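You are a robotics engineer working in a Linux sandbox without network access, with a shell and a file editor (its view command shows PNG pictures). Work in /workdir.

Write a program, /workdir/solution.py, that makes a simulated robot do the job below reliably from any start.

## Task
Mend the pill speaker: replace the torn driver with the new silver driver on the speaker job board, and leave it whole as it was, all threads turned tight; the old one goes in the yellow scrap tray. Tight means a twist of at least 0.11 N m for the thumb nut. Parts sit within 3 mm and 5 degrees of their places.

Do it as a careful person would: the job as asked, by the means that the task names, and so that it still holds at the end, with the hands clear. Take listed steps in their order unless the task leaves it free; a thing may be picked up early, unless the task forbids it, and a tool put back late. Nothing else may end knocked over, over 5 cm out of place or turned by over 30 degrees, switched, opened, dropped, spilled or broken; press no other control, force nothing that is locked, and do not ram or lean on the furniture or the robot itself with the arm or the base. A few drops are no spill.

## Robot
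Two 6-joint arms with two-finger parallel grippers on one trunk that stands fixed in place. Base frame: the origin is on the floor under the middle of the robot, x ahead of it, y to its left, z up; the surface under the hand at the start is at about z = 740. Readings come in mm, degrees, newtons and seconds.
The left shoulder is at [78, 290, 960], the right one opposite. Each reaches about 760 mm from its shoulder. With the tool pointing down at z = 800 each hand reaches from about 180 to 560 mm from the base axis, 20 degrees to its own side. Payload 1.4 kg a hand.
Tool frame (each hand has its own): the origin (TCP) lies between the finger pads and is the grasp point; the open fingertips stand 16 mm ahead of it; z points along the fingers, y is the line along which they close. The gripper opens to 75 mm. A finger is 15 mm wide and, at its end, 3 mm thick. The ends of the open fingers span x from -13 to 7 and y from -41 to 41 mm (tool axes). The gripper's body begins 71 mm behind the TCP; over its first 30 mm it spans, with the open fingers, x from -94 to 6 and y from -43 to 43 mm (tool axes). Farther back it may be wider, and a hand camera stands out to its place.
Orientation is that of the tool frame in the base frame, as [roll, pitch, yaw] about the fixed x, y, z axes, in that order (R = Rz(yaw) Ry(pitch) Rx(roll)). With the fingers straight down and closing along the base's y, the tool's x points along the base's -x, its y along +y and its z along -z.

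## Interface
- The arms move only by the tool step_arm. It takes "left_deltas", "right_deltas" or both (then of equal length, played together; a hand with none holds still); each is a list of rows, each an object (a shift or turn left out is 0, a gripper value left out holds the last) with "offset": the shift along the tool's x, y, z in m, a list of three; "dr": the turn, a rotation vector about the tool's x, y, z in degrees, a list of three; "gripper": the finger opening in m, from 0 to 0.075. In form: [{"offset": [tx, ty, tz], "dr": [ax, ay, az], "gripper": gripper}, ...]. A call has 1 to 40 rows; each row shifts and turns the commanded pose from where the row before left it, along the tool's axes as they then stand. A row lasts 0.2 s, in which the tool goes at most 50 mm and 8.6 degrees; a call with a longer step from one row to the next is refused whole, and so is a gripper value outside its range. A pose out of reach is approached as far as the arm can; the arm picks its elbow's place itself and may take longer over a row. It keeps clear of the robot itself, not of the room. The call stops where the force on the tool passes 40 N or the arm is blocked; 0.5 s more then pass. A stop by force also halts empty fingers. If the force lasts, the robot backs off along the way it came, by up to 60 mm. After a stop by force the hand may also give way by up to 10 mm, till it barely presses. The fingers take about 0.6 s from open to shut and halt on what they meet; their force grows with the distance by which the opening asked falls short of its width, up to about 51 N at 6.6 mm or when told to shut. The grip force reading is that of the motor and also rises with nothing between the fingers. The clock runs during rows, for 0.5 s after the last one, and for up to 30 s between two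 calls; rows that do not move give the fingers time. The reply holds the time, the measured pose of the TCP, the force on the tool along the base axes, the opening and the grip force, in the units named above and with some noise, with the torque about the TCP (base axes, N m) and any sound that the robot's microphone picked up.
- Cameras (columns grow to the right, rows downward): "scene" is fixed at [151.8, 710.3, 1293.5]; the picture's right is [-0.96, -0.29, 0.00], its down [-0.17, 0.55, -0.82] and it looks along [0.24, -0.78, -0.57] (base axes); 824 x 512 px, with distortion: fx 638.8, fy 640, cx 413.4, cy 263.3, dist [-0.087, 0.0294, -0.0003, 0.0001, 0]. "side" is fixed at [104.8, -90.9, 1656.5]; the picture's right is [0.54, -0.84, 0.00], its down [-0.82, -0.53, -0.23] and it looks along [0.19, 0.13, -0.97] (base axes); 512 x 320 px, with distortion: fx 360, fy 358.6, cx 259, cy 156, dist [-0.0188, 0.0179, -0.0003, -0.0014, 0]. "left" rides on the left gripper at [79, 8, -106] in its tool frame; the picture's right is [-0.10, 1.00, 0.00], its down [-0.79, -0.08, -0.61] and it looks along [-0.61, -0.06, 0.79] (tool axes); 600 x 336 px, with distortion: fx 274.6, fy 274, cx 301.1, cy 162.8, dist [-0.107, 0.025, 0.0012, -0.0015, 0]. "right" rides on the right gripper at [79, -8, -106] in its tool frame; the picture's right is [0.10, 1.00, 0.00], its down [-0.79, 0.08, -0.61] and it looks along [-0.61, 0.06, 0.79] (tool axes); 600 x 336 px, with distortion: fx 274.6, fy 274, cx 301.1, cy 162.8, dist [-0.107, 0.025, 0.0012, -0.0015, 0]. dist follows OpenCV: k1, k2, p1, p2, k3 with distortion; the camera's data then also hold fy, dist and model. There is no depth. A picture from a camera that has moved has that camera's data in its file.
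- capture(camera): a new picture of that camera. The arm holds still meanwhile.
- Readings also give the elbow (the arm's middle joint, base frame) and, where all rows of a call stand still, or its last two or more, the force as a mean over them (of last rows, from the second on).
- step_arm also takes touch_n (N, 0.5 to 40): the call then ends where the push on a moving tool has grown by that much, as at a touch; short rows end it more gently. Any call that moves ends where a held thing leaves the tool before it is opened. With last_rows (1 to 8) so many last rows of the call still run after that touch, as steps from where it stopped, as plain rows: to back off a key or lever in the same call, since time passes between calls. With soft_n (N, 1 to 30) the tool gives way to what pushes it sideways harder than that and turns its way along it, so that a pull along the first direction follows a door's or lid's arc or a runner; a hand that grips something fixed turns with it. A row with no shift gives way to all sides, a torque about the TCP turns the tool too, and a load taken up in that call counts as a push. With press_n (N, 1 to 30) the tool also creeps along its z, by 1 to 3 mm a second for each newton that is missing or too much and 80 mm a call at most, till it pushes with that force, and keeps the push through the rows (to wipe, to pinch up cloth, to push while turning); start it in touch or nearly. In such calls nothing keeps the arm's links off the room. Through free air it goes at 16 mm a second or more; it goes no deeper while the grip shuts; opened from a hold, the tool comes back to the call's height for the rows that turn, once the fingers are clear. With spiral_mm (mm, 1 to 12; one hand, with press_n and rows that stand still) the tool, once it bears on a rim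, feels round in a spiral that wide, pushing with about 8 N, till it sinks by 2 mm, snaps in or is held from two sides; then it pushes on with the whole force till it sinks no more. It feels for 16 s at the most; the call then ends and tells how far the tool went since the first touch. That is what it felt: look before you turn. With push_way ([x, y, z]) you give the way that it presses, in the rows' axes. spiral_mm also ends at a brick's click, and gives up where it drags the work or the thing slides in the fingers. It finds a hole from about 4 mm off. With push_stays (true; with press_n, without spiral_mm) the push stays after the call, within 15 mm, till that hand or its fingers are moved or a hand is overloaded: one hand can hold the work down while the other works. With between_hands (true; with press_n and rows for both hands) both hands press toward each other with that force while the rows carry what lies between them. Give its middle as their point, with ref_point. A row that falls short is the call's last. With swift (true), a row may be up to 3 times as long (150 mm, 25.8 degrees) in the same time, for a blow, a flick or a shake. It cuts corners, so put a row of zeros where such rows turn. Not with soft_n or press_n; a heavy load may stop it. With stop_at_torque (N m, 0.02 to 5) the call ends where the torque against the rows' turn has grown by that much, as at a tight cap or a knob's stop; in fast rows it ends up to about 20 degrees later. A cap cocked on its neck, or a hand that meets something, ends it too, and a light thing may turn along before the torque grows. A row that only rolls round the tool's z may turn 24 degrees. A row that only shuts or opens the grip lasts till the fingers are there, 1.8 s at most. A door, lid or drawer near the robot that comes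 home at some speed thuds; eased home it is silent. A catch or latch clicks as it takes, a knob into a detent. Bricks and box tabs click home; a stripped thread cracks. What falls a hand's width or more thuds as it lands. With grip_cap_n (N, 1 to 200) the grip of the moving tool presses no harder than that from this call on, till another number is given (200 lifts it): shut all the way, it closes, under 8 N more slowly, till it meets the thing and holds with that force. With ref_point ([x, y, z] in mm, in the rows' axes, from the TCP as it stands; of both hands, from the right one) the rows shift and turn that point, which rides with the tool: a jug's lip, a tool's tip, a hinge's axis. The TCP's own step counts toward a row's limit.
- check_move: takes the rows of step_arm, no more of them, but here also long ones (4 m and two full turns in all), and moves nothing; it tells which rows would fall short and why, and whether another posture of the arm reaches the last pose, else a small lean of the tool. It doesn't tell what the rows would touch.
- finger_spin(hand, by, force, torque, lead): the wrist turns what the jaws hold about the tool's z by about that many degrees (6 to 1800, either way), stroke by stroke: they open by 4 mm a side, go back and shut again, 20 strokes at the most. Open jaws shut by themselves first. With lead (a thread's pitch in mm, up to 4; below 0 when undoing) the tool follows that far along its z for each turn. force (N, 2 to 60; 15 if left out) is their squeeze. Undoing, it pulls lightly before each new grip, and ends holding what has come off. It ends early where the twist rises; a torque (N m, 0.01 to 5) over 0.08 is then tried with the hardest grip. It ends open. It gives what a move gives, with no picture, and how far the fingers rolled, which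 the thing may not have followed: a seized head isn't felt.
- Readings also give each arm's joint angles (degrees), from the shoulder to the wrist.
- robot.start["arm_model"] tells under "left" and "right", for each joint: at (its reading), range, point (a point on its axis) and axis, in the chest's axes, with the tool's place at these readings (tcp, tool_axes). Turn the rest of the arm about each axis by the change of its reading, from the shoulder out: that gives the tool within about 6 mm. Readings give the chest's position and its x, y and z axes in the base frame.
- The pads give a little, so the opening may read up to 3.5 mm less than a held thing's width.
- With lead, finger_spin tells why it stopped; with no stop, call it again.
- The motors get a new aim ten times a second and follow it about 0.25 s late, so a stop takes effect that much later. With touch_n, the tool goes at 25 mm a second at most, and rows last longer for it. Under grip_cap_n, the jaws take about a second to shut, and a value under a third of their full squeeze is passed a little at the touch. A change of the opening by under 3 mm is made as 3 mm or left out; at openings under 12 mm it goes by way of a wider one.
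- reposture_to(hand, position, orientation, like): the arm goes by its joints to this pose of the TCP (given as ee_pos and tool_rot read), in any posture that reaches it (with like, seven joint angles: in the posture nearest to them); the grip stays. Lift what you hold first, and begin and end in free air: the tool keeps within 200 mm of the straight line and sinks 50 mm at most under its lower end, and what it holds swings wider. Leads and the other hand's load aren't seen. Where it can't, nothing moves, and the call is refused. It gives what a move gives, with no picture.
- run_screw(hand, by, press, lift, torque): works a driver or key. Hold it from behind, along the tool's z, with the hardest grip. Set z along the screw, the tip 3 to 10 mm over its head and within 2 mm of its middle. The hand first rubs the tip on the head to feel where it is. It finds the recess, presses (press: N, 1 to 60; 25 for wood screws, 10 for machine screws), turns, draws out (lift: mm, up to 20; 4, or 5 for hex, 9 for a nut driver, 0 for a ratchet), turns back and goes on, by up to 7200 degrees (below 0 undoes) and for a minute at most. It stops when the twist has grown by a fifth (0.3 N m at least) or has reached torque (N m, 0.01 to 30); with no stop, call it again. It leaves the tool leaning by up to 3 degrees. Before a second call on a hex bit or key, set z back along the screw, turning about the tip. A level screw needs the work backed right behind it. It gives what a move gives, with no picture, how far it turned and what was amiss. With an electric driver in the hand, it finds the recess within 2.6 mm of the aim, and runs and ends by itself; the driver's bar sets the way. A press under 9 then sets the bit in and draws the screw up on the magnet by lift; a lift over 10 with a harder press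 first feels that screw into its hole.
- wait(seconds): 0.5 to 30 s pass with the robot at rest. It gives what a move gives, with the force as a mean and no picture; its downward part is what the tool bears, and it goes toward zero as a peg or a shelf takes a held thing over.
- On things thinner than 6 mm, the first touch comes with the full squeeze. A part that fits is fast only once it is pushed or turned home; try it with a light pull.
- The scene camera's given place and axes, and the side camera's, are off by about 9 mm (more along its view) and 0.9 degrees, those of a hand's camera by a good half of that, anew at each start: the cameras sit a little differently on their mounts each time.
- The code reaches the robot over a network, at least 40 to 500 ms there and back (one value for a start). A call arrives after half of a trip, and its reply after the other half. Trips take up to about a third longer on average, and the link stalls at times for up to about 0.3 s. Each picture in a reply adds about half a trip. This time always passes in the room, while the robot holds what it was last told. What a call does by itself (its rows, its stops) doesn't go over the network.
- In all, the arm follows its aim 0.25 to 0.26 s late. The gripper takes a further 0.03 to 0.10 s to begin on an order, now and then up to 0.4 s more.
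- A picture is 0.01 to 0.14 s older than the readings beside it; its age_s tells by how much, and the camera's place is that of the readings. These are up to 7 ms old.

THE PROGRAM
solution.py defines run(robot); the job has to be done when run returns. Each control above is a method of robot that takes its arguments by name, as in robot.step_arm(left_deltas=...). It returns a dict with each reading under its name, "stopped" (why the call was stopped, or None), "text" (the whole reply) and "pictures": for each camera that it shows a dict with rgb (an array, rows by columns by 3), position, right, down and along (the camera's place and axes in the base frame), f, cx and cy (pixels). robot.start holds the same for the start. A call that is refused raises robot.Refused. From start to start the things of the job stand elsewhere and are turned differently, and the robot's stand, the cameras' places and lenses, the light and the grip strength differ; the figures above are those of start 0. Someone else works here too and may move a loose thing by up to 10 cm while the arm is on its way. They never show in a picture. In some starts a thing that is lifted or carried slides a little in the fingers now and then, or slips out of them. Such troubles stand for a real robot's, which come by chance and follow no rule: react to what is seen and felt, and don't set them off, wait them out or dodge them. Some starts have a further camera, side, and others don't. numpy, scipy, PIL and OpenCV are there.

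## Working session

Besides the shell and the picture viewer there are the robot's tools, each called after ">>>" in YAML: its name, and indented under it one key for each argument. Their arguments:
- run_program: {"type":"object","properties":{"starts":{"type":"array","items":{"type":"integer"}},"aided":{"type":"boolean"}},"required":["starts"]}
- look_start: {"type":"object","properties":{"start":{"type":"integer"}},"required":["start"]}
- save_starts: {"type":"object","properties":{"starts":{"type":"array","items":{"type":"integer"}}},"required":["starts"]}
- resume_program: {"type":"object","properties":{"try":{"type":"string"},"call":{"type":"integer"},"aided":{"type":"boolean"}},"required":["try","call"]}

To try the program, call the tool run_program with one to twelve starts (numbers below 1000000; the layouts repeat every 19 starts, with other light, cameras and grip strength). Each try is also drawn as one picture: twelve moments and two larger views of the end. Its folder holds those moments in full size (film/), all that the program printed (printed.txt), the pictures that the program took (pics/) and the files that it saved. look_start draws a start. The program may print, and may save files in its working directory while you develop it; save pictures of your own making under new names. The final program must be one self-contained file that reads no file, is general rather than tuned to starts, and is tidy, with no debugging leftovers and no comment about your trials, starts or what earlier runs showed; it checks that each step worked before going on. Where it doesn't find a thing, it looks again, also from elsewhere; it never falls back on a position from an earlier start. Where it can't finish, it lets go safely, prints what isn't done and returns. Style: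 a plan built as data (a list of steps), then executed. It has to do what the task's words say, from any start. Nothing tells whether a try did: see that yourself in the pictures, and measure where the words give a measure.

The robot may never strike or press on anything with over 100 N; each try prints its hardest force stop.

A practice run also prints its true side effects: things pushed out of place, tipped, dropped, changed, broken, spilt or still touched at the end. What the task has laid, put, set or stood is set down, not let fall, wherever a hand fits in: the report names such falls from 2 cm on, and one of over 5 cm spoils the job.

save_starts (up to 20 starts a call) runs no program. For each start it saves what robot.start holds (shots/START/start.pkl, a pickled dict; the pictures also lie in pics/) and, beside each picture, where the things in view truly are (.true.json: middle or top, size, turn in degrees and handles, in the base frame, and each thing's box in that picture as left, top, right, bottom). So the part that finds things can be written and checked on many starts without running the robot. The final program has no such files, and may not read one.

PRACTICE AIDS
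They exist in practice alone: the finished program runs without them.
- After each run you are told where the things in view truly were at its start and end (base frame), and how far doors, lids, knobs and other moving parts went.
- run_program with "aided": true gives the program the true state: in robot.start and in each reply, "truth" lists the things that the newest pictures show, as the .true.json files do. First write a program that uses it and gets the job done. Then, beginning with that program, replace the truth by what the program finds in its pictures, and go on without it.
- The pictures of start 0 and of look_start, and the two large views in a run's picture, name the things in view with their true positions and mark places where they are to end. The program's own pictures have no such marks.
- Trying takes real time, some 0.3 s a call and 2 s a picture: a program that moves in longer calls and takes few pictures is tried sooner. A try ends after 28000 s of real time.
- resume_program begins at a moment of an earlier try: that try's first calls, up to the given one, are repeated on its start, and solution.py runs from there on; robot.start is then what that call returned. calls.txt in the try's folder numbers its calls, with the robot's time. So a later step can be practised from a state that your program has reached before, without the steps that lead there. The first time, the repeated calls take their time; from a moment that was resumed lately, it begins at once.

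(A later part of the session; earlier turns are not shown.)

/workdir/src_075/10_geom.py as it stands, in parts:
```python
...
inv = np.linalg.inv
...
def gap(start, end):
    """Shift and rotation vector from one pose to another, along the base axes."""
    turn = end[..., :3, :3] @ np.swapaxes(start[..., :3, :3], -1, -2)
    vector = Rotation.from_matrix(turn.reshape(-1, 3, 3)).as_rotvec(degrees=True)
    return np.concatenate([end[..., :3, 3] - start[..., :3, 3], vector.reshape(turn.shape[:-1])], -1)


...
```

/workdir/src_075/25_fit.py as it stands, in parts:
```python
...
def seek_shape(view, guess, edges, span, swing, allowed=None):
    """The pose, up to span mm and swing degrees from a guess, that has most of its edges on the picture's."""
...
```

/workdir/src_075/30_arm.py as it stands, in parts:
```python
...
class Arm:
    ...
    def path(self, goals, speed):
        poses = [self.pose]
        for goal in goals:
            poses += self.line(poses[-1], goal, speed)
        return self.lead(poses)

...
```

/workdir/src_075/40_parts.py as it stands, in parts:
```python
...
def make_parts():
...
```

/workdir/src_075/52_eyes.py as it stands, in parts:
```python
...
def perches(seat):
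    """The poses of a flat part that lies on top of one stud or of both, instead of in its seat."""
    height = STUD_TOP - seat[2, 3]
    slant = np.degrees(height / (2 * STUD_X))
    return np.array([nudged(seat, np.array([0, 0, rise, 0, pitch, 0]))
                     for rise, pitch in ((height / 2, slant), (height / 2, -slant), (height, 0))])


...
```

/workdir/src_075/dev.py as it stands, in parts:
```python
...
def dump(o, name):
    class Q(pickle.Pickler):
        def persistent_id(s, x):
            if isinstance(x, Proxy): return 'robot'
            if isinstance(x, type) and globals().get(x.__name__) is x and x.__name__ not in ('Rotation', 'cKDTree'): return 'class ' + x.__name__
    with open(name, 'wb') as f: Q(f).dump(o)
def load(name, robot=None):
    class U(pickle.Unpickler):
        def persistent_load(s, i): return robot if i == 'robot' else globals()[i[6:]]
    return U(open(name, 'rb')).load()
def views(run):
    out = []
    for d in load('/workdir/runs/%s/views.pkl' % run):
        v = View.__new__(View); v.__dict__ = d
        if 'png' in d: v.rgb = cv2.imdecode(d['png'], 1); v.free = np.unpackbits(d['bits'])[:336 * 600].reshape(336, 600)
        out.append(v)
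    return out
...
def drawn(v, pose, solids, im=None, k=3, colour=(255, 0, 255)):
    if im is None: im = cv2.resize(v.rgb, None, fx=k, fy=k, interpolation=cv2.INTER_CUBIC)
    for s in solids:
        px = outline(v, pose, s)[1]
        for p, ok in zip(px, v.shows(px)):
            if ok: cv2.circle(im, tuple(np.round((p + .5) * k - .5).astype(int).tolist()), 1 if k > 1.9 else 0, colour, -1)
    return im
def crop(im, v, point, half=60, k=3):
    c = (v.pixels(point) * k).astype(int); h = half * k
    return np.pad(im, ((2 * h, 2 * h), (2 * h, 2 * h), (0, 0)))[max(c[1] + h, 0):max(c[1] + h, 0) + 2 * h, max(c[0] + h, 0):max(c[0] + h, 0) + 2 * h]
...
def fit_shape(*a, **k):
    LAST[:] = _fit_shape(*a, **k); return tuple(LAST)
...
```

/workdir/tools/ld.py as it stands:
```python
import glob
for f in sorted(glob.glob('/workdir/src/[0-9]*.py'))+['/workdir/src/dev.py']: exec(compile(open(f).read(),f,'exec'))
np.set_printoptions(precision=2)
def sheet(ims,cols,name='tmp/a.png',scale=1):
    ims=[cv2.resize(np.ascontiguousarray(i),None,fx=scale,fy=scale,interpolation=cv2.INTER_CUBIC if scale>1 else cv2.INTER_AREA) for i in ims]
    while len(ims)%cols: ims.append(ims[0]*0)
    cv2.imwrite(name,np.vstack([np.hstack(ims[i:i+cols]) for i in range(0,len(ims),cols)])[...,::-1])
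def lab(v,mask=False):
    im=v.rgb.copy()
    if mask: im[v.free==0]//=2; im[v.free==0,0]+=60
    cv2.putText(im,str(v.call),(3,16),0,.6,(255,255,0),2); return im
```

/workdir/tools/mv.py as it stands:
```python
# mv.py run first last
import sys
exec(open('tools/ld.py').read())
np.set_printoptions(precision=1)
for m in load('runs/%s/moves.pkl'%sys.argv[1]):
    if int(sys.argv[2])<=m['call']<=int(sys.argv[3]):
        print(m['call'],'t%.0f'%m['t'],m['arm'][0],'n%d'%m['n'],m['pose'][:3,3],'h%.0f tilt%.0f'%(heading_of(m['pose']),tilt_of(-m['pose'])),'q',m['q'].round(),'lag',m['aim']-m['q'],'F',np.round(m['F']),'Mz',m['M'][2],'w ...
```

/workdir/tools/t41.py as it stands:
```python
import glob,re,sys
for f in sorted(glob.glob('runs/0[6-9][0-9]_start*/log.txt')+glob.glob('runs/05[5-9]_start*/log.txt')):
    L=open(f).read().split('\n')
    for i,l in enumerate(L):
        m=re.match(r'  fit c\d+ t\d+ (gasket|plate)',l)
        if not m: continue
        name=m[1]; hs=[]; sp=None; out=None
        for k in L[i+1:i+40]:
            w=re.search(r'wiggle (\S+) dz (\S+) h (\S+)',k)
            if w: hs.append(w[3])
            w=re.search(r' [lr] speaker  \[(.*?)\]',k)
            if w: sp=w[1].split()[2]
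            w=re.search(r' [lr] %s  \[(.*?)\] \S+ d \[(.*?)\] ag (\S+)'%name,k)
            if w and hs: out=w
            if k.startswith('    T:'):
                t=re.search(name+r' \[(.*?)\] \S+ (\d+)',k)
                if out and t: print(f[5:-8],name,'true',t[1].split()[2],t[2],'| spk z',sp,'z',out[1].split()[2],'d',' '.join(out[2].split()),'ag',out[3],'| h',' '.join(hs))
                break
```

View /workdir/tmp/a.png

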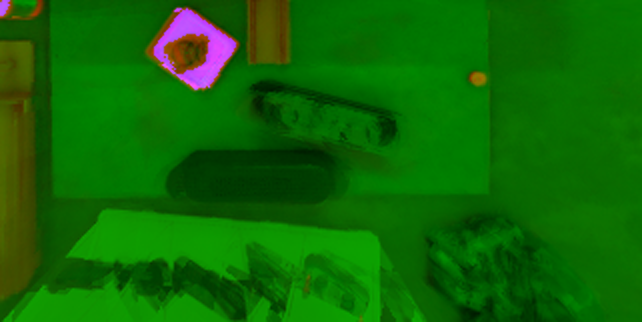

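```bash
cd /workdir && sed -n 128,185p runs/075_start39/log.txt | cut -c1-200; python tools/mv.py 075_start39 355 375 | cut -c1-200 | head -24
```

```text
      c287 l plate (held)  [341.5 265.4 768.3] 89.2 d [ 0.5 -0.2 -2.   0.1 -3.3 -0.2] ag 0.65
      c293 l plate  [340.1 265.6 749.8] 89.5 d [-1.1 -0.4  0.8  0.  -0.1 -0.5] ag 0.57
    T: housing [499.0, 179.0, 776.0] -104.0 0; silv [494.0, 327.0, 762.0] -148.0 0; silv [488.0, 132.0, 775.0] -104.0 0; gasket [499.0, 178.0, 787.0] -104.0 0; plate [341.0, 262.0, 755.0] -90.0 0; nut
==== s08 call 293 t 595 cpu 67
# take the gasket out
  reallot c293 t595
    -> 10.592515182370335 cpu 1.8
  pick c293 t595 gasket left ease 11
      c295 l speaker  [500.2 180.6 748.9] 76.0 d [ 0.2  0.  -0.1 -0.2  0.   0.5] ag 0.81
      c301 l gasket (held)  [499.4 180.9 784.1] 76.0 d [-0.2 -0.2 -0.4 -0.3  0.4  0. ] ag 0.71
   ! 302 step_arm stopped in row 10 (left hand): the held thing left the tool; the commanded pose is now the measured one ['stopped in row 10 (left hand): the held thing left the tool; the commanded p
   TROUBLE the left arm stopped in row 10 (left hand): the held thing left the tool  @ take_out:1985/pick:1570/rise:729/move:678/send:2176/send:659
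  regroup c302 t615
  search c306 t618 speaker
    -> False cpu 6.2 [500.2 180.6 748.9] 76
  search c329 t669 grille
      c331 r grille  [442.8  -4.2 748.4] -0.2 d [-1.1  0.1 -0.6 -0.   0.2  0.3] ag 0.00
    -> True cpu 0.2 [442.8  -4.2 748.4] -0
  search c331 t672 first nut
    -> True cpu 0.1 [572.1 328.7 748.8] -1
  search c334 t678 second nut
      c335 reset left lag [-0.   2.7 -2.8  1.7  0.5 -0.3]
    -> True cpu 0.1 [553.  389.4 748.8] 29
  search c338 t682 plate
    -> True cpu 3.7 [342.1 265.8 748. ] 90
  search c342 t690 gasket
    -> True cpu 3.1 [497.1 180.3 785.2] 75
  search c346 t700 new driver
    -> True cpu 1.4 [493.7 328.6 749.2] 122
  survey c348 t704
  reallot c369 t733
    -> -90 cpu 0.8
   TROUBLE there is no room for the parts  @ _run_module_as_main:203/_run_code:88/<module>:75/take_out:1976/get_ready:1972
  regroup c369 t733
      c369 reset left lag [-0.1  0.6 -0.6  0.5 -0.5 -0.3]
      c370 reset right lag [ 0.1 -1.   0.9 -0.7 -0.6 -0.8]
  search c372 t736 speaker
    -> False cpu 5.4 [500.2 180.6 748.9] 76
  search c396 t788 grille
      c398 r grille  [442.5  -4.  748.5] -0.1 d [-0.4  0.2 -0.5 -0.2  0.2  0.1] ag 0.00
    -> True cpu 0.2 [442.5  -4.  748.5] -0
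  search c398 t790 first nut
    -> True cpu 0.1 [572.4 328.6 748.8] -1
  search c401 t797 second nut
    -> True cpu 0.1 [555.5 389.9 748.8] 29
  search c403 t799 plate
    -> True cpu 3.2 [342.  265.7 747.9] 90
  search c407 t806 gasket
    -> True cpu 1.4 [497.4 179.8 782.8] 75
  search c409 t811 new driver
    -> True cpu 1.3 [494.8 329.3 749.5] 122
  survey c411 t814
  choose_place c432 t844
    -> [500.2 180.6] 76 worker left holder None cpu 0.5
  reallot c432 t844
    -> -90 cpu 0.7
   TROUBLE there is no room for the parts  @ _run_module_as_main:203/_run_code:88/<module>:75/take_out:1976/get_ready:1972
  regroup c432 t844
355 t714 l n6 [265.1 109.7 955.7] h-0 tilt5 q [39. 10. 99. 70. 87. 40.] lag [ 0.1 -1.3  1.1  0.  -0.8  0.7] F [ 5. -2.  1.] Mz -0.01 w 74.9 overview/travel/cross 
357 t718 l n13 [289.2  30.7 954.7] h-50 tilt15 q [53. 11. 96. 53. 91.  4.] lag [ 0.2 -1.2  0.4 -0.5 -0.7 -0.7] F [ 4. -4.  2.] Mz 0.06 w 74.9 overview/travel/cross 
359 t721 l n13 [269.9 320.9 959.9] h-0 tilt0 q [ -5.  -9. 116.  68.  90.  -3.] lag [ 0.   0.7 -1.1  0.6 -0.6 -0.3] F [-4. -1. -3.] Mz 0.03 w 74.9 travel/park/cross 
360 t723 r n4 [ 265.6 -298.3  955.1] h-0 tilt5 q [ -1.  -0. 111.  74.  88.   1.] lag [ 0.1  0.4 -1.   0.7 -0.3  0.3] F [-4. -1. -2.] Mz 0.06 w 74.6 overview/travel/cross 
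362 t725 r n6 [ 369.6 -301.   954.4] h0 tilt0 q [-1. 18. 90. 72. 89.  0.] lag [ 0.1  0.8 -1.2  0.8  0.5 -0.5] F [-6. -0. -3.] Mz -0.05 w 74.6 overview/travel/cross 
364 t727 r n7 [ 362.5 -127.8  955.5] h1 tilt6 q [27. 20. 86. 69. 90. 28.] lag [ 0.1  0.8 -0.8 -0.3  0.6  0.9] F [-5. -2. -2.] Mz 0.08 w 74.6 overview/travel/cross 
366 t729 r n6 [ 264.6 -110.2  954.9] h0 tilt5 q [35. 12. 98. 74. 85. 37.] lag [ 0.2 -1.2  0.6  0.5 -0.7  0.7] F [5. 2. 2.] Mz 0.06 w 74.6 overview/travel/cross 
368 t733 r n14 [289.9 -29.  955.9] h50 tilt15 q [49. 12. 95. 57. 88.  1.] lag [ 0.1 -1.2  0.6 -0.7 -0.7 -0.9] F [3. 2. 2.] Mz -0.08 w 74.6 overview/travel/cross 
372 t736 r n1 [290.1 -29.2 955.7] h50 tilt15 q [49. 12. 95. 56. 88.  1.] lag [ 0.1 -0.  -0.   0.1 -0.1  0.1] F [-1.  0.  0.] Mz -0.03 w 74.6 free_hands/grip 
373 t739 r n13 [ 269.6 -321.7  961.6] h0 tilt1 q [ -6.  -4. 112.  71.  89.  -5.] lag [-0.2  0.5 -0.7  0.3  0.1 -0.4] F [-4.  1. -3.] Mz -0.1 w 74.6 travel/park/cross 
374 t742 l n9 [469.5 188.5 914.8] h-15 tilt0 q [16. 43. 60. 72. 90.  2.] lag [ 0.1  1.3 -1.4  1.   0.5 -0.4] F [-8.  3. -2.] Mz 0.06 w 74.9 vantage/travel/cross 
```

```bash
cd /workdir && python tools/t41.py | grep "^075" | cut -c1-200; sed -n 206,229p runs/075_start44/log.txt | cut -c1-150;  sed -n 208,224p runs/075_start47/log.txt | cut -c1-150
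```

```text
075_start38 gasket true 787.0 0 | spk z 748.7 z 785.6 d -1. -0. 1.2 1.4 0.7 -0.1 ag 0.82 | h 0.7 0.5 0.7 0.4 0.7
075_start38 plate true 796.0 0 | spk z 749.4 z 791.7 d -3.5 1.9 1.5 -0.6 -3. -0.3 ag 0.53 | h -0.3 -0.3 -0.3 -0.4 -0.5
075_start38 plate true 796.0 0 | spk z 749.5 z 790.2 d -1.2 2. -0. -1.2 -0.7 -0.8 ag 0.62 | h -0.2 -0.4 -0.4 -0.8 -1.0
075_start42 gasket true 789.0 3 | spk z 748.2 z 787.6 d 0.3 -1.4 3.7 0.8 2.3 0. ag 0.91 | h 10.1 7.5 6.6 5.3 4.0 3.2 3.2 3.2 3.1 3.2 3.3
075_start42 gasket true 787.0 0 | spk z 748.3 z 786.8 d -0.1 -0.3 2.8 1. 0.3 -0.3 ag 0.84 | h 20.1 17.6 16.0 16.1 14.2 13.1 11.0 9.2 8.6 6.9 6.1 5.2 3.8 2.3 1.9 2.1 1.6 1.5 2.0
075_start42 gasket true 787.0 0 | spk z 748.5 z 787.1 d 0.4 1.3 2.9 1. 0.6 0.1 ag 0.89 | h 3.6 2.8 2.2 1.8 1.6
075_start42 plate true 796.0 0 | spk z 748.8 z 789.4 d -0.8 -0.8 -0.2 -0.2 -0.6 -0.1 ag 0.62 | h 0.2 0.4 1.1 0.5 0.3
075_start44 gasket true 787.0 0 | spk z 747.8 z 785.8 d -0.2 0.6 2.3 -1.8 -0.6 0.2 ag 0.87 | h 10.5 10.3 10.1 7.5 4.6 4.2 1.6 1.6 1.4 1.3 1.5 1.3
075_start45 gasket true 787.0 0 | spk z 748.7 z 786.4 d 2.2 -0.3 1.9 1.4 1.7 -0.2 ag 0.78 | h 10.5 10.5 6.8 5.6 2.2 1.9 1.0 0.8 0.9 0.9
075_start45 plate true 796.0 0 | spk z 748.7 z 790.7 d -0.4 1.2 1.3 -0.7 -1.3 -0.9 ag 0.48 | h 12.9 13.2 13.2 12.9 0.1 0.0 -0.1 -0.0 0.0
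075_start46 gasket true 787.0 0 | spk z 748.3 z 785.5 d 2.4 1.3 1.5 1.1 0.1 0.2 ag 0.85 | h 0.8 0.7 0.6 0.9 0.8
075_start46 plate true 796.0 0 | spk z 749.7 z 791.7 d -0.4 2.2 1.3 0. -2. 0.2 ag 0.54 | h -1.1 -1.1 -1.2 -1.4 -1.5
075_start46 plate true 796.0 0 | spk z 749.3 z 791.2 d -2. 1.5 1.2 -0.2 -2.2 0.1 ag 0.60 | h -0.6 -1.1 -1.2 -1.2 -1.4
075_start47 gasket true 789.0 3 | spk z 748.5 z 786.5 d 0.7 -1.5 2.3 0.7 1.5 0.3 ag 0.80 | h 1.9 1.6 1.7 2.0 1.7
075_start49 gasket true 787.0 0 | spk z 748.4 z 786. d 0.4 -1.4 1.9 0.7 1.6 -0.7 ag 0.87 | h 10.6 10.5 10.5 10.0 10.0 9.9 5.9 3.0 2.8 0.7 0.8 0.8 0.7
075_start49 plate true 796.0 0 | spk z 749.7 z 789.5 d 0. -0.5 -0.9 0.3 -1. -0.2 ag 0.77 | h 6.8 6.5 6.6 6.9 -0.7 -0.8 -0.8 -0.7 -0.7
075_start53 gasket true 787.0 0 | spk z 748.4 z 785.5 d 0.6 -0.7 1.4 0.6 1.3 0.2 ag 0.82 | h 9.2 5.8 4.4 1.0 1.0 1.0 1.0 0.9 1.0
075_start53 plate true 796.0 0 | spk z 749.1 z 790.3 d -0.7 0.8 0.5 -0.6 -0.9 -0.4 ag 0.58 | h -0.4 -0.3 -0.6 -0.6 -0.7
075_start56 gasket true 787.0 0 | spk z 748.3 z 786.7 d -0.2 1.1 2.8 2.1 1.6 0.1 ag 0.82 | h 20.8 20.4 16.4 14.1 13.3 6.6 4.0 1.8 1.9 1.8 1.6 1.8
075_start56 gasket true 787.0 0 | spk z 748.5 z 786.6 d -1.6 -0.3 2.4 -1.1 -1.6 -0.4 ag 0.84 | h 9.9 9.4 7.1 6.6 3.6 3.5 1.3 -0.1 -0.2 -0.0
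      c387 wiggle 2.0 dz 0.1 h 1.5
      c388 wiggle 1.2 dz -0.2 h 1.3
      c393 l gasket  [486.1 176.3 785.8] 74.4 d [-0.2  0.6  2.3 -1.8 -0.6  0.2] ag 0.87
    T: housing [485.0, 175.0, 776.0] -106.0 0; silv [498.0, 221.0, 775.0] 164.0 0; silv [472.0, 129.0, 775.0] -105.0 0; gasket [485.0, 176.0, 787.0] -
==== s13 call 393 t 827 cpu 75
# put the clamp plate back
  reallot c393 t827
    -> 20 cpu 0.0
  fit c393 t827 plate
  pick c393 t827 plate left ease 20
      c395 l plate  [339.5 318.8 749.2] 89.9 d [ 1.4 -0.2 -0.2  0.2 -0.1 -0.2] ag 0.70
      c398 l plate  [339.4 317.8 748.9] 90.0 d [-0.1 -1.  -0.3  0.2 -0.1  0.1] ag 0.71
      c401 l plate (held)  [339.5 318.1 749.2] 90.0 d [ 0.2 -0.   0.1  0.5 -0.2  0.2] ag 0.71
  insert c402 t842 left [ 0.   0.  40.7] 0
      c404 l plate (held)  [518.4 166.7 832.4] 73.9 d [ 0.3  0.2 -0.2 -0.5 -0.6 -0.2] ag 0.74
      c404 l speaker  [488.  175.3 748.6] 74.2 d [ 1.8 -0.3 -0.4  0.   0.1  0. ] ag 0.73
      c412 l plate (held)  [488.1 175.8 808.1] 74.2 d [-0.2 -0.2  0.1  0.2  0.   0.1] ag 0.72
      c414 wiggle 0.0 dz -0.2 h 0.1
      c415 wiggle 0.8 dz 0.2 h 0.3
      c416 wiggle 1.4 dz -0.1 h 0.3
      c417 wiggle 2.0 dz 0.0 h 0.3
      c418 wiggle 1.2 dz -0.1 h 0.1
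      c423 l plate  [484.8 178.4 792. ] 74.5 d [-3.3  3.   2.7 -1.3 -4.   0.3] ag 0.48
   TROUBLE the plate doesn't sit right  @ _run_code:88/<module>:75/put_in:2008/fit:1725
    -> 20 cpu 0.0
  fit c403 t911 plate
  pick c403 t911 plate left ease 20
      c405 l plate  [354.4 394.4 749.1] 178.7 d [ 0.5  0.5 -0.3  0.2  0.1  0.1] ag 0.73
      c407 l plate  [354.5 393.8 749.2] 178.7 d [ 0.  -0.6  0.2  0.3  0.  -0.1] ag 0.77
      c410 l plate (held)  [354.8 393.6 749.1] 178.7 d [ 0.1 -0.6  0.1  0.6  0.  -0. ] ag 0.85
  insert c411 t929 left [ 0.   0.  40.7] 0
      c413 l plate (held)  [427.2  58.3 832.5] 75.0 d [ 0.2  0.2  0.  -0.4 -1.1 -0. ] ag 0.83
      c413 l speaker  [397.8  68.1 749.2] 75.8 d [ 2.  -1.9  0.2 -0.  -0.2  0.2] ag 0.73
      c421 l plate (held)  [398.7  67.5 808.6] 76.1 d [-0.1 -0.1  0.1  0.1  0.1  0. ] ag 0.76
      c423 wiggle 0.0 dz -0.6 h 0.3
      c424 wiggle 0.8 dz -0.2 h 0.1
      c425 wiggle 1.4 dz -0.3 h -0.2
      c426 wiggle 2.0 dz -0.0 h -0.3
      c427 wiggle 1.2 dz -0.2 h -0.4
      c432 l plate  [394.1  69.5 793.6] 76.1 d [-3.6  1.4  3.6 -1.1 -5.2  0.3] ag 0.53
   TROUBLE the plate doesn't sit right  @ _run_code:88/<module>:75/put_in:2008/fit:1725
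```

```bash
cd /workdir && cat > tools/t49.py <<'EOF'
# collect the after-fit views of plate and gasket -> tmp/after.pkl
exec(open('tools/ld.py').read())
import os,sys
out=[]
for d in sorted(glob.glob('runs/07[2-9]_*')+glob.glob('runs/0[89]*')):
    if not os.path.exists(d+'/views.pkl'): continue
    F=[f for f in load(d+'/fits.pkl') if f['name'] in ('plate','gasket') and f['a'] and 'others' in f['k'] or f['name'] in ('plate','gasket') and f['a'] and tuple(f['a'][0])==(3,3,2,2,2,3)]
    if not F: continue
    vs={v.call:v for v in views(d[5:])}
    for f in F: out.append((d[5:],f,vs[f['call']]))
dump(out,'tmp/after.pkl')
EOF
python tools/t49.py; cat > tools/t50.py <<'EOF'
exec(open('tools/ld.py').read())
np.set_printoptions(precision=1)
P=make_parts(); ims=[]
for run,f,v in load('tmp/after.pkl'):
    if f['name']!='plate': continue
    p=P[f['name']]; g=f['guess']
    G=[g,*(g@inv(p.seat)@perches(p.seat))]
    R=[seek_shape(v,x,p.edges,12,5) for x in G]
    A=[fit_shape(v,r[0],p.edges,(3,3,2,2,2,3),3) for r in R]
    t=[t for t in v.truth if f['name'] in t['name']]
    print(run,f['call'],t and (t[0]['centre'][2],t[0].get('tilt')),' '.join('%.2f/%.2f'%(r[1],a[1]) for r,a in zip(R,A)),gap(g,A[0][0]))
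    if (run[-2:],f['call']) in (('44',423),('47',432),('49',0),('56',0)) or len(ims)<0: ims.append(crop(drawn(v,A[0][0],p.edges,None,3),v,g[:3,3],150)[250:650])
sheet(ims,1,scale=1.6)
EOF
python tools/t50.py
```

```text
072_start20 533 (804.0, 4) 0.46/0.44 0.47/0.44 0.55/0.61 0.49/0.43 [-4.2  0.4 -1.3 -1.3 -0.1 -0.2]
074_start36 437 (796.0, 0) 0.60/0.60 0.53/0.43 0.53/0.44 0.44/0.45 [-1.7 -0.5 -1.1 -0.  -1.1 -0.2]
075_start38 409 (796.0, 0) 0.63/0.55 0.55/0.47 0.56/0.49 0.45/0.41 [-1.7  1.5  0.2 -0.9 -0.5 -0.8]
075_start38 436 (796.0, 0) 0.63/0.62 0.54/0.50 0.56/0.44 0.43/0.33 [-1.2  2.   0.  -1.2 -0.7 -0.8]
075_start42 490 (796.0, 0) 0.62/0.61 0.55/0.43 0.54/0.39 0.45/0.27 [-0.7 -0.8 -0.3 -0.2 -0.4 -0.1]
075_start44 423 (796.0, 0) 0.55/0.58 0.52/0.40 0.54/0.44 0.45/0.42 [-0.9  2.2  0.7 -0.2 -0.9  0.4]
075_start44 598 (796.0, 0) 0.57/0.45 0.54/0.40 0.54/0.42 0.45/0.41 [-1.2  2.3  1.2 -1.3 -0.4 -0.7]
075_start45 409 (796.0, 0) 0.61/0.65 0.55/0.44 0.56/0.44 0.44/0.40 [ 0.7  1.1  0.  -0.  -1.3 -0.3]
075_start46 403 (796.0, 0) 0.62/0.60 0.57/0.52 0.56/0.46 0.43/0.42 [ 0.9  2.2 -0.1 -1.1 -0.8 -0.7]
075_start46 429 (796.0, 0) 0.62/0.73 0.56/0.47 0.55/0.49 0.45/0.41 [-0.3  1.  -0.8 -0.2 -1.3  0. ]
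075_start47 432 (798.0, 3) 0.58/0.63 0.55/0.46 0.56/0.50 0.47/0.53 [-1.2  0.6  1.3 -0.7 -3.2  0.2]
075_start47 542 (798.0, 3) 0.58/0.60 0.55/0.50 0.57/0.53 0.47/0.50 [-0.   2.6  1.1 -1.2 -2.7 -0.7]
075_start47 799 (798.0, 3) 0.58/0.73 0.55/0.48 0.56/0.51 0.48/0.54 [-0.5  0.3  0.7 -0.7 -3.  -0.1]
075_start49 448 (796.0, 0) 0.61/0.77 0.55/0.46 0.54/0.48 0.43/0.41 [ 0.  -0.5 -0.9  0.3 -1.  -0.2]
075_start53 418 (796.0, 0) 0.60/0.64 0.53/0.48 0.54/0.45 0.44/0.42 [-0.4  0.7  0.   0.1 -1.2  0. ]
075_start56 438 (796.0, 0) 0.57/0.58 0.55/0.42 0.56/0.49 0.48/0.51 [-1.8 -1.2  0.2  0.2 -1.4 -0.2]
075_start56 547 (796.0, 0) 0.58/0.65 0.55/0.46 0.56/0.47 0.49/0.48 [ 0.8  1.4  0.2  0.3 -1.8  0.3]
```

View /workdir/tmp/a.png

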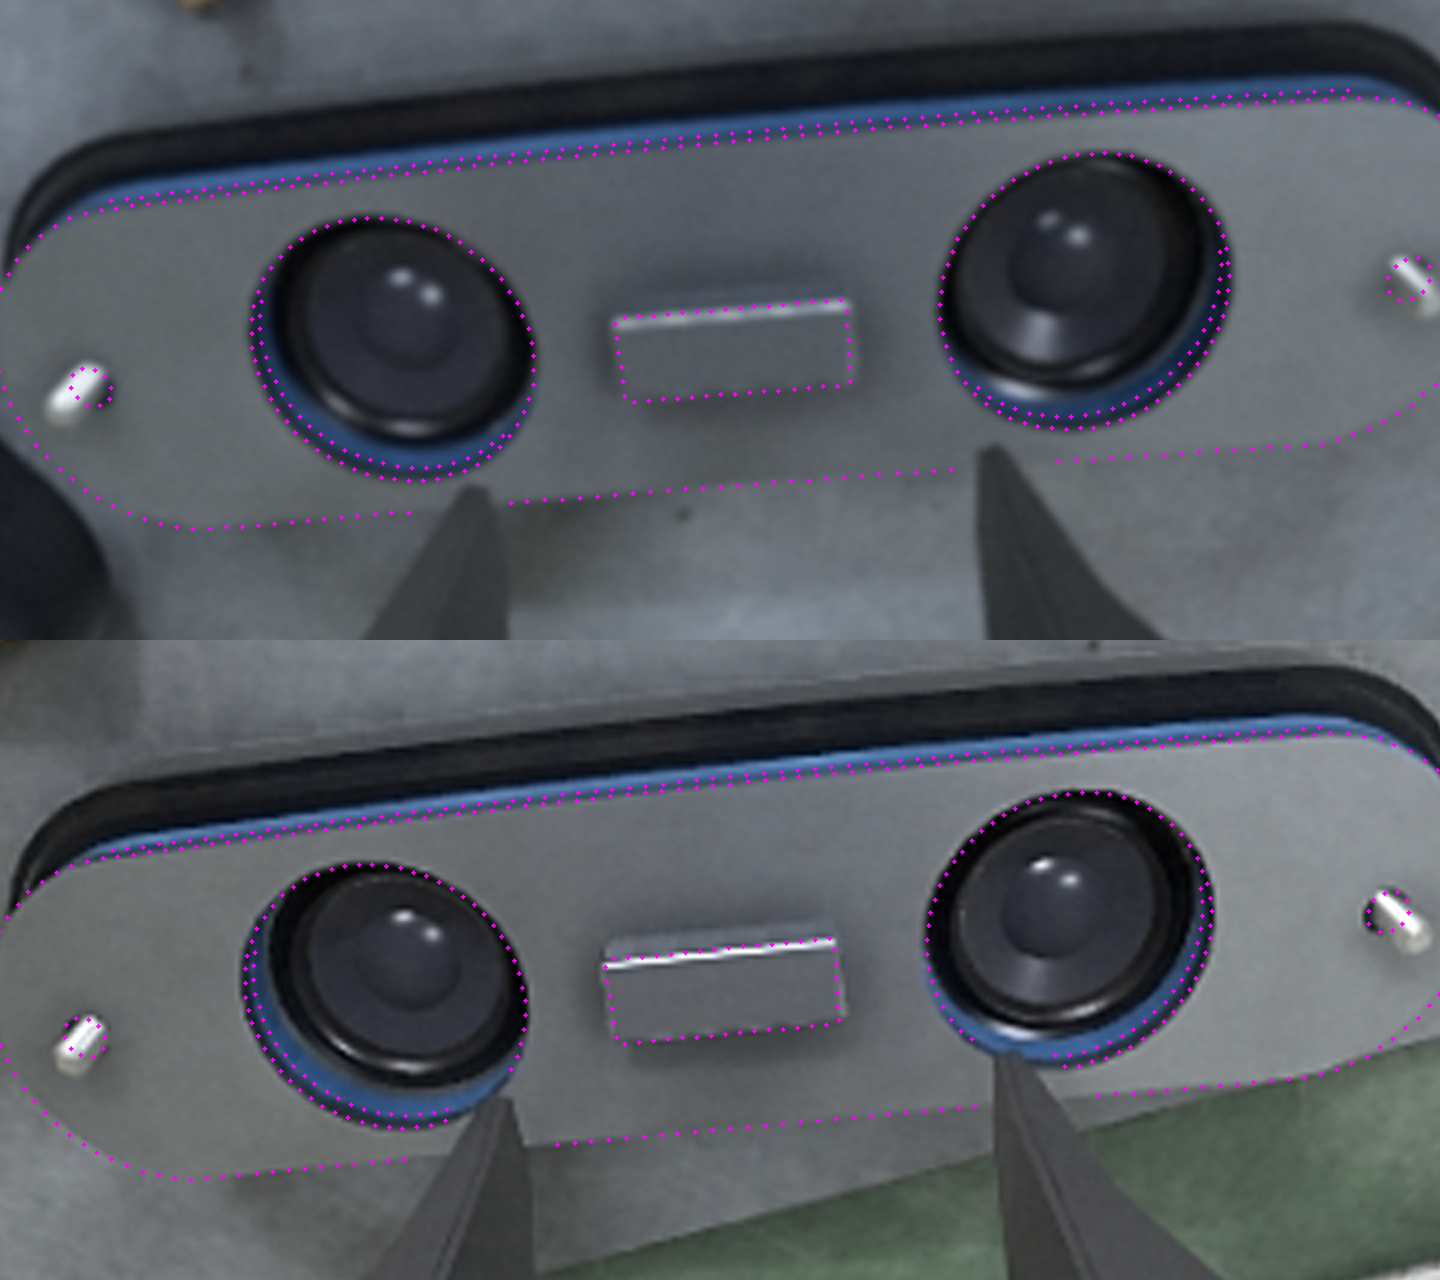

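```bash
cd /workdir && grep -n "T: \|TROUBLE\|====" runs/075_start47/log.txt | tail -22 | cut -c1-330; sed -n 284,291p runs/075_start47/log.txt | cut -c1-200; sed -n 309,315p runs/075_start47/log.txt | cut -c1-200
```

```text
184:    T: housing [397.0, 69.0, 776.0] -104.0 0; silv [410.0, 115.0, 775.0] 76.0 0; gasket [318.0, -144.0, 751.0] 29.0 0; plate [356.0, 390.0, 755.0] -1.0 0; nut [436.0, 320.0, 754.0] 63.0 0; grille [312.0, 228.0, 768.0] -91.0 0; torn [267.0, -35.0, 766.0] 152.0 0
185:==== s12 call 370 t 827 cpu 67
204:    T: housing [397.0, 69.0, 776.0] -104.0 0; silv [410.0, 115.0, 775.0] 76.0 0; silv [385.0, 22.0, 775.0] -104.0 0; gasket [397.0, 69.0, 789.0] -104.0 3; plate [356.0, 390.0, 755.0] -1.0 0; nut [436.0, 320.0, 754.0] 63.0 0; grille [312.0, 228.0, 768.0] -91.0 0; torn [267.0, -35.0, 766.0] 152.0 0
205:==== s13 call 403 t 911 cpu 70
224:   TROUBLE the plate doesn't sit right  @ _run_code:88/<module>:75/put_in:2008/fit:1725
252:    T: housing [397.0, 69.0, 776.0] -104.0 0; silv [410.0, 115.0, 775.0] 76.0 0; silv [385.0, 22.0, 775.0] -104.0 0; gasket [397.0, 69.0, 789.0] -104.0 3; plate [355.0, 390.0, 755.0] -1.0 0; nut [436.0, 320.0, 754.0] 63.0 0; nut [377.0, 320.0, 754.0] 11.0 0; grille [312.0, 228.0, 768.0] -91.0 0; torn [267.0, -35.0, 766.0] 15
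267:   TROUBLE the plate doesn't sit right  @ _run_code:88/<module>:75/put_in:2008/fit:1725
291:   TROUBLE the plate isn't between the fingers  @ put_in:2008/fit:1704/fetch:1638/pick:1555
315:   TROUBLE the plate isn't between the fingers  @ put_in:2008/fit:1704/fetch:1638/pick:1555
343:    T: housing [397.0, 69.0, 776.0] -104.0 0; silv [410.0, 115.0, 775.0] 77.0 0; silv [385.0, 22.0, 775.0] -104.0 0; gasket [397.0, 69.0, 789.0] -104.0 3; plate [356.0, 391.0, 755.0] -2.0 0; nut [436.0, 320.0, 754.0] 63.0 0; nut [377.0, 320.0, 754.0] 11.0 0; grille [312.0, 228.0, 768.0] -91.0 0; torn [267.0, -35.0, 766.0] 15
358:    T: housing [397.0, 69.0, 776.0] -104.0 0; silv [410.0, 115.0, 775.0] 77.0 0; silv [385.0, 22.0, 775.0] -104.0 0; gasket [397.0, 69.0, 789.0] -104.0 3; plate [397.0, 68.0, 798.0] -105.0 3; nut [436.0, 320.0, 754.0] 63.0 0; grille [312.0, 228.0, 768.0] -91.0 0; torn [267.0, -35.0, 766.0] 152.0 0
359:==== s14 call 799 t 1758 cpu 126
386:    T: housing [395.0, 67.0, 776.0] -106.0 0; silv [409.0, 113.0, 775.0] 76.0 0; silv [383.0, 20.0, 775.0] -105.0 0; gasket [396.0, 67.0, 787.0] -105.0 0; plate [396.0, 66.0, 796.0] -106.0 0; nut [436.0, 320.0, 754.0] 63.0 0; nut [370.0, -23.0, 799.0] 24.0 0; grille [312.0, 228.0, 768.0] -91.0 0; torn [268.0, -35.0, 766.0] 1
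387:==== s15 call 856 t 1916 cpu 128
423:    T: housing [397.0, 69.0, 776.0] -106.0 0; silv [411.0, 115.0, 775.0] 75.0 0; silv [384.0, 22.0, 775.0] -106.0 0; gasket [398.0, 69.0, 787.0] -106.0 0; plate [397.0, 68.0, 796.0] -107.0 0; nut [423.0, 158.0, 799.0] 139.0 0; nut [370.0, -21.0, 799.0] 24.0 0; grille [312.0, 228.0, 768.0] -91.0 0; torn [268.0, -35.0, 766.0] 
424:==== s16 call 936 t 2122 cpu 130
438:    T: housing [396.0, 67.0, 776.0] -106.0 0; silv [411.0, 113.0, 775.0] 75.0 0; silv [384.0, 21.0, 775.0] -106.0 0; gasket [397.0, 68.0, 787.0] -106.0 0; plate [397.0, 66.0, 796.0] -106.0 0; nut [423.0, 156.0, 799.0] 139.0 0; grille [396.0, 67.0, 790.0] -106.0 0; torn [268.0, -35.0, 766.0] 152.0 0
441:    T: housing [396.0, 67.0, 776.0] -106.0 0; silv [411.0, 113.0, 775.0] 75.0 0; silv [384.0, 21.0, 775.0] -106.0 0; gasket [397.0, 68.0, 787.0] -106.0 0; plate [397.0, 66.0, 796.0] -106.0 0; nut [423.0, 156.0, 799.0] 139.0 0; grille [396.0, 67.0, 790.0] -106.0 0; torn [268.0, -35.0, 766.0] 152.0 0
442:==== s17 call 967 t 2183 cpu 132
449:    T: housing [417.0, 62.0, 776.0] -98.0 0; silv [425.0, 109.0, 775.0] 83.0 0; silv [412.0, 14.0, 775.0] -98.0 0; gasket [418.0, 62.0, 787.0] -98.0 0; plate [418.0, 61.0, 796.0] -98.0 0; nut [430.0, 154.0, 799.0] 148.0 0; grille [417.0, 62.0, 790.0] -98.0 0; torn [268.0, -35.0, 766.0] 152.0 0
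450:==== s18 call 983 t 2212 cpu 133
452:==== end call 984 t 2217 cpu 133
  survey c586 t1320
  reallot c608 t1357
    -> 20 cpu 0.0
  fit c608 t1357 plate
  pick c608 t1357 plate left ease 20
      c611 l plate  [394.1  71.8 792.9] 76.3 d [ 0.8 -1.2 -0.3 -0.  -0.1  0.3] ag 0.55
      c614 l plate NONE [393.5  71.2 792.2] 76.4 d [-0.6 -0.6 -0.7 -0.  -0.1  0.1] ag 0.38
   TROUBLE the plate isn't between the fingers  @ put_in:2008/fit:1704/fetch:1638/pick:1555
  reallot c681 t1506
    -> 20 cpu 0.0
  fit c681 t1506 plate
  pick c681 t1506 plate left ease 20
      c684 l plate  [393.3  72.4 793.6] 76.4 d [-0.1 -1.  -0.4 -0.  -0.1  0.2] ag 0.51
      c687 l plate NONE [392.9  71.3 793. ] 76.4 d [-0.4 -1.1 -0.6 -0.1 -0.1 -0. ] ag 0.35
   TROUBLE the plate isn't between the fingers  @ put_in:2008/fit:1704/fetch:1638/pick:1555
```

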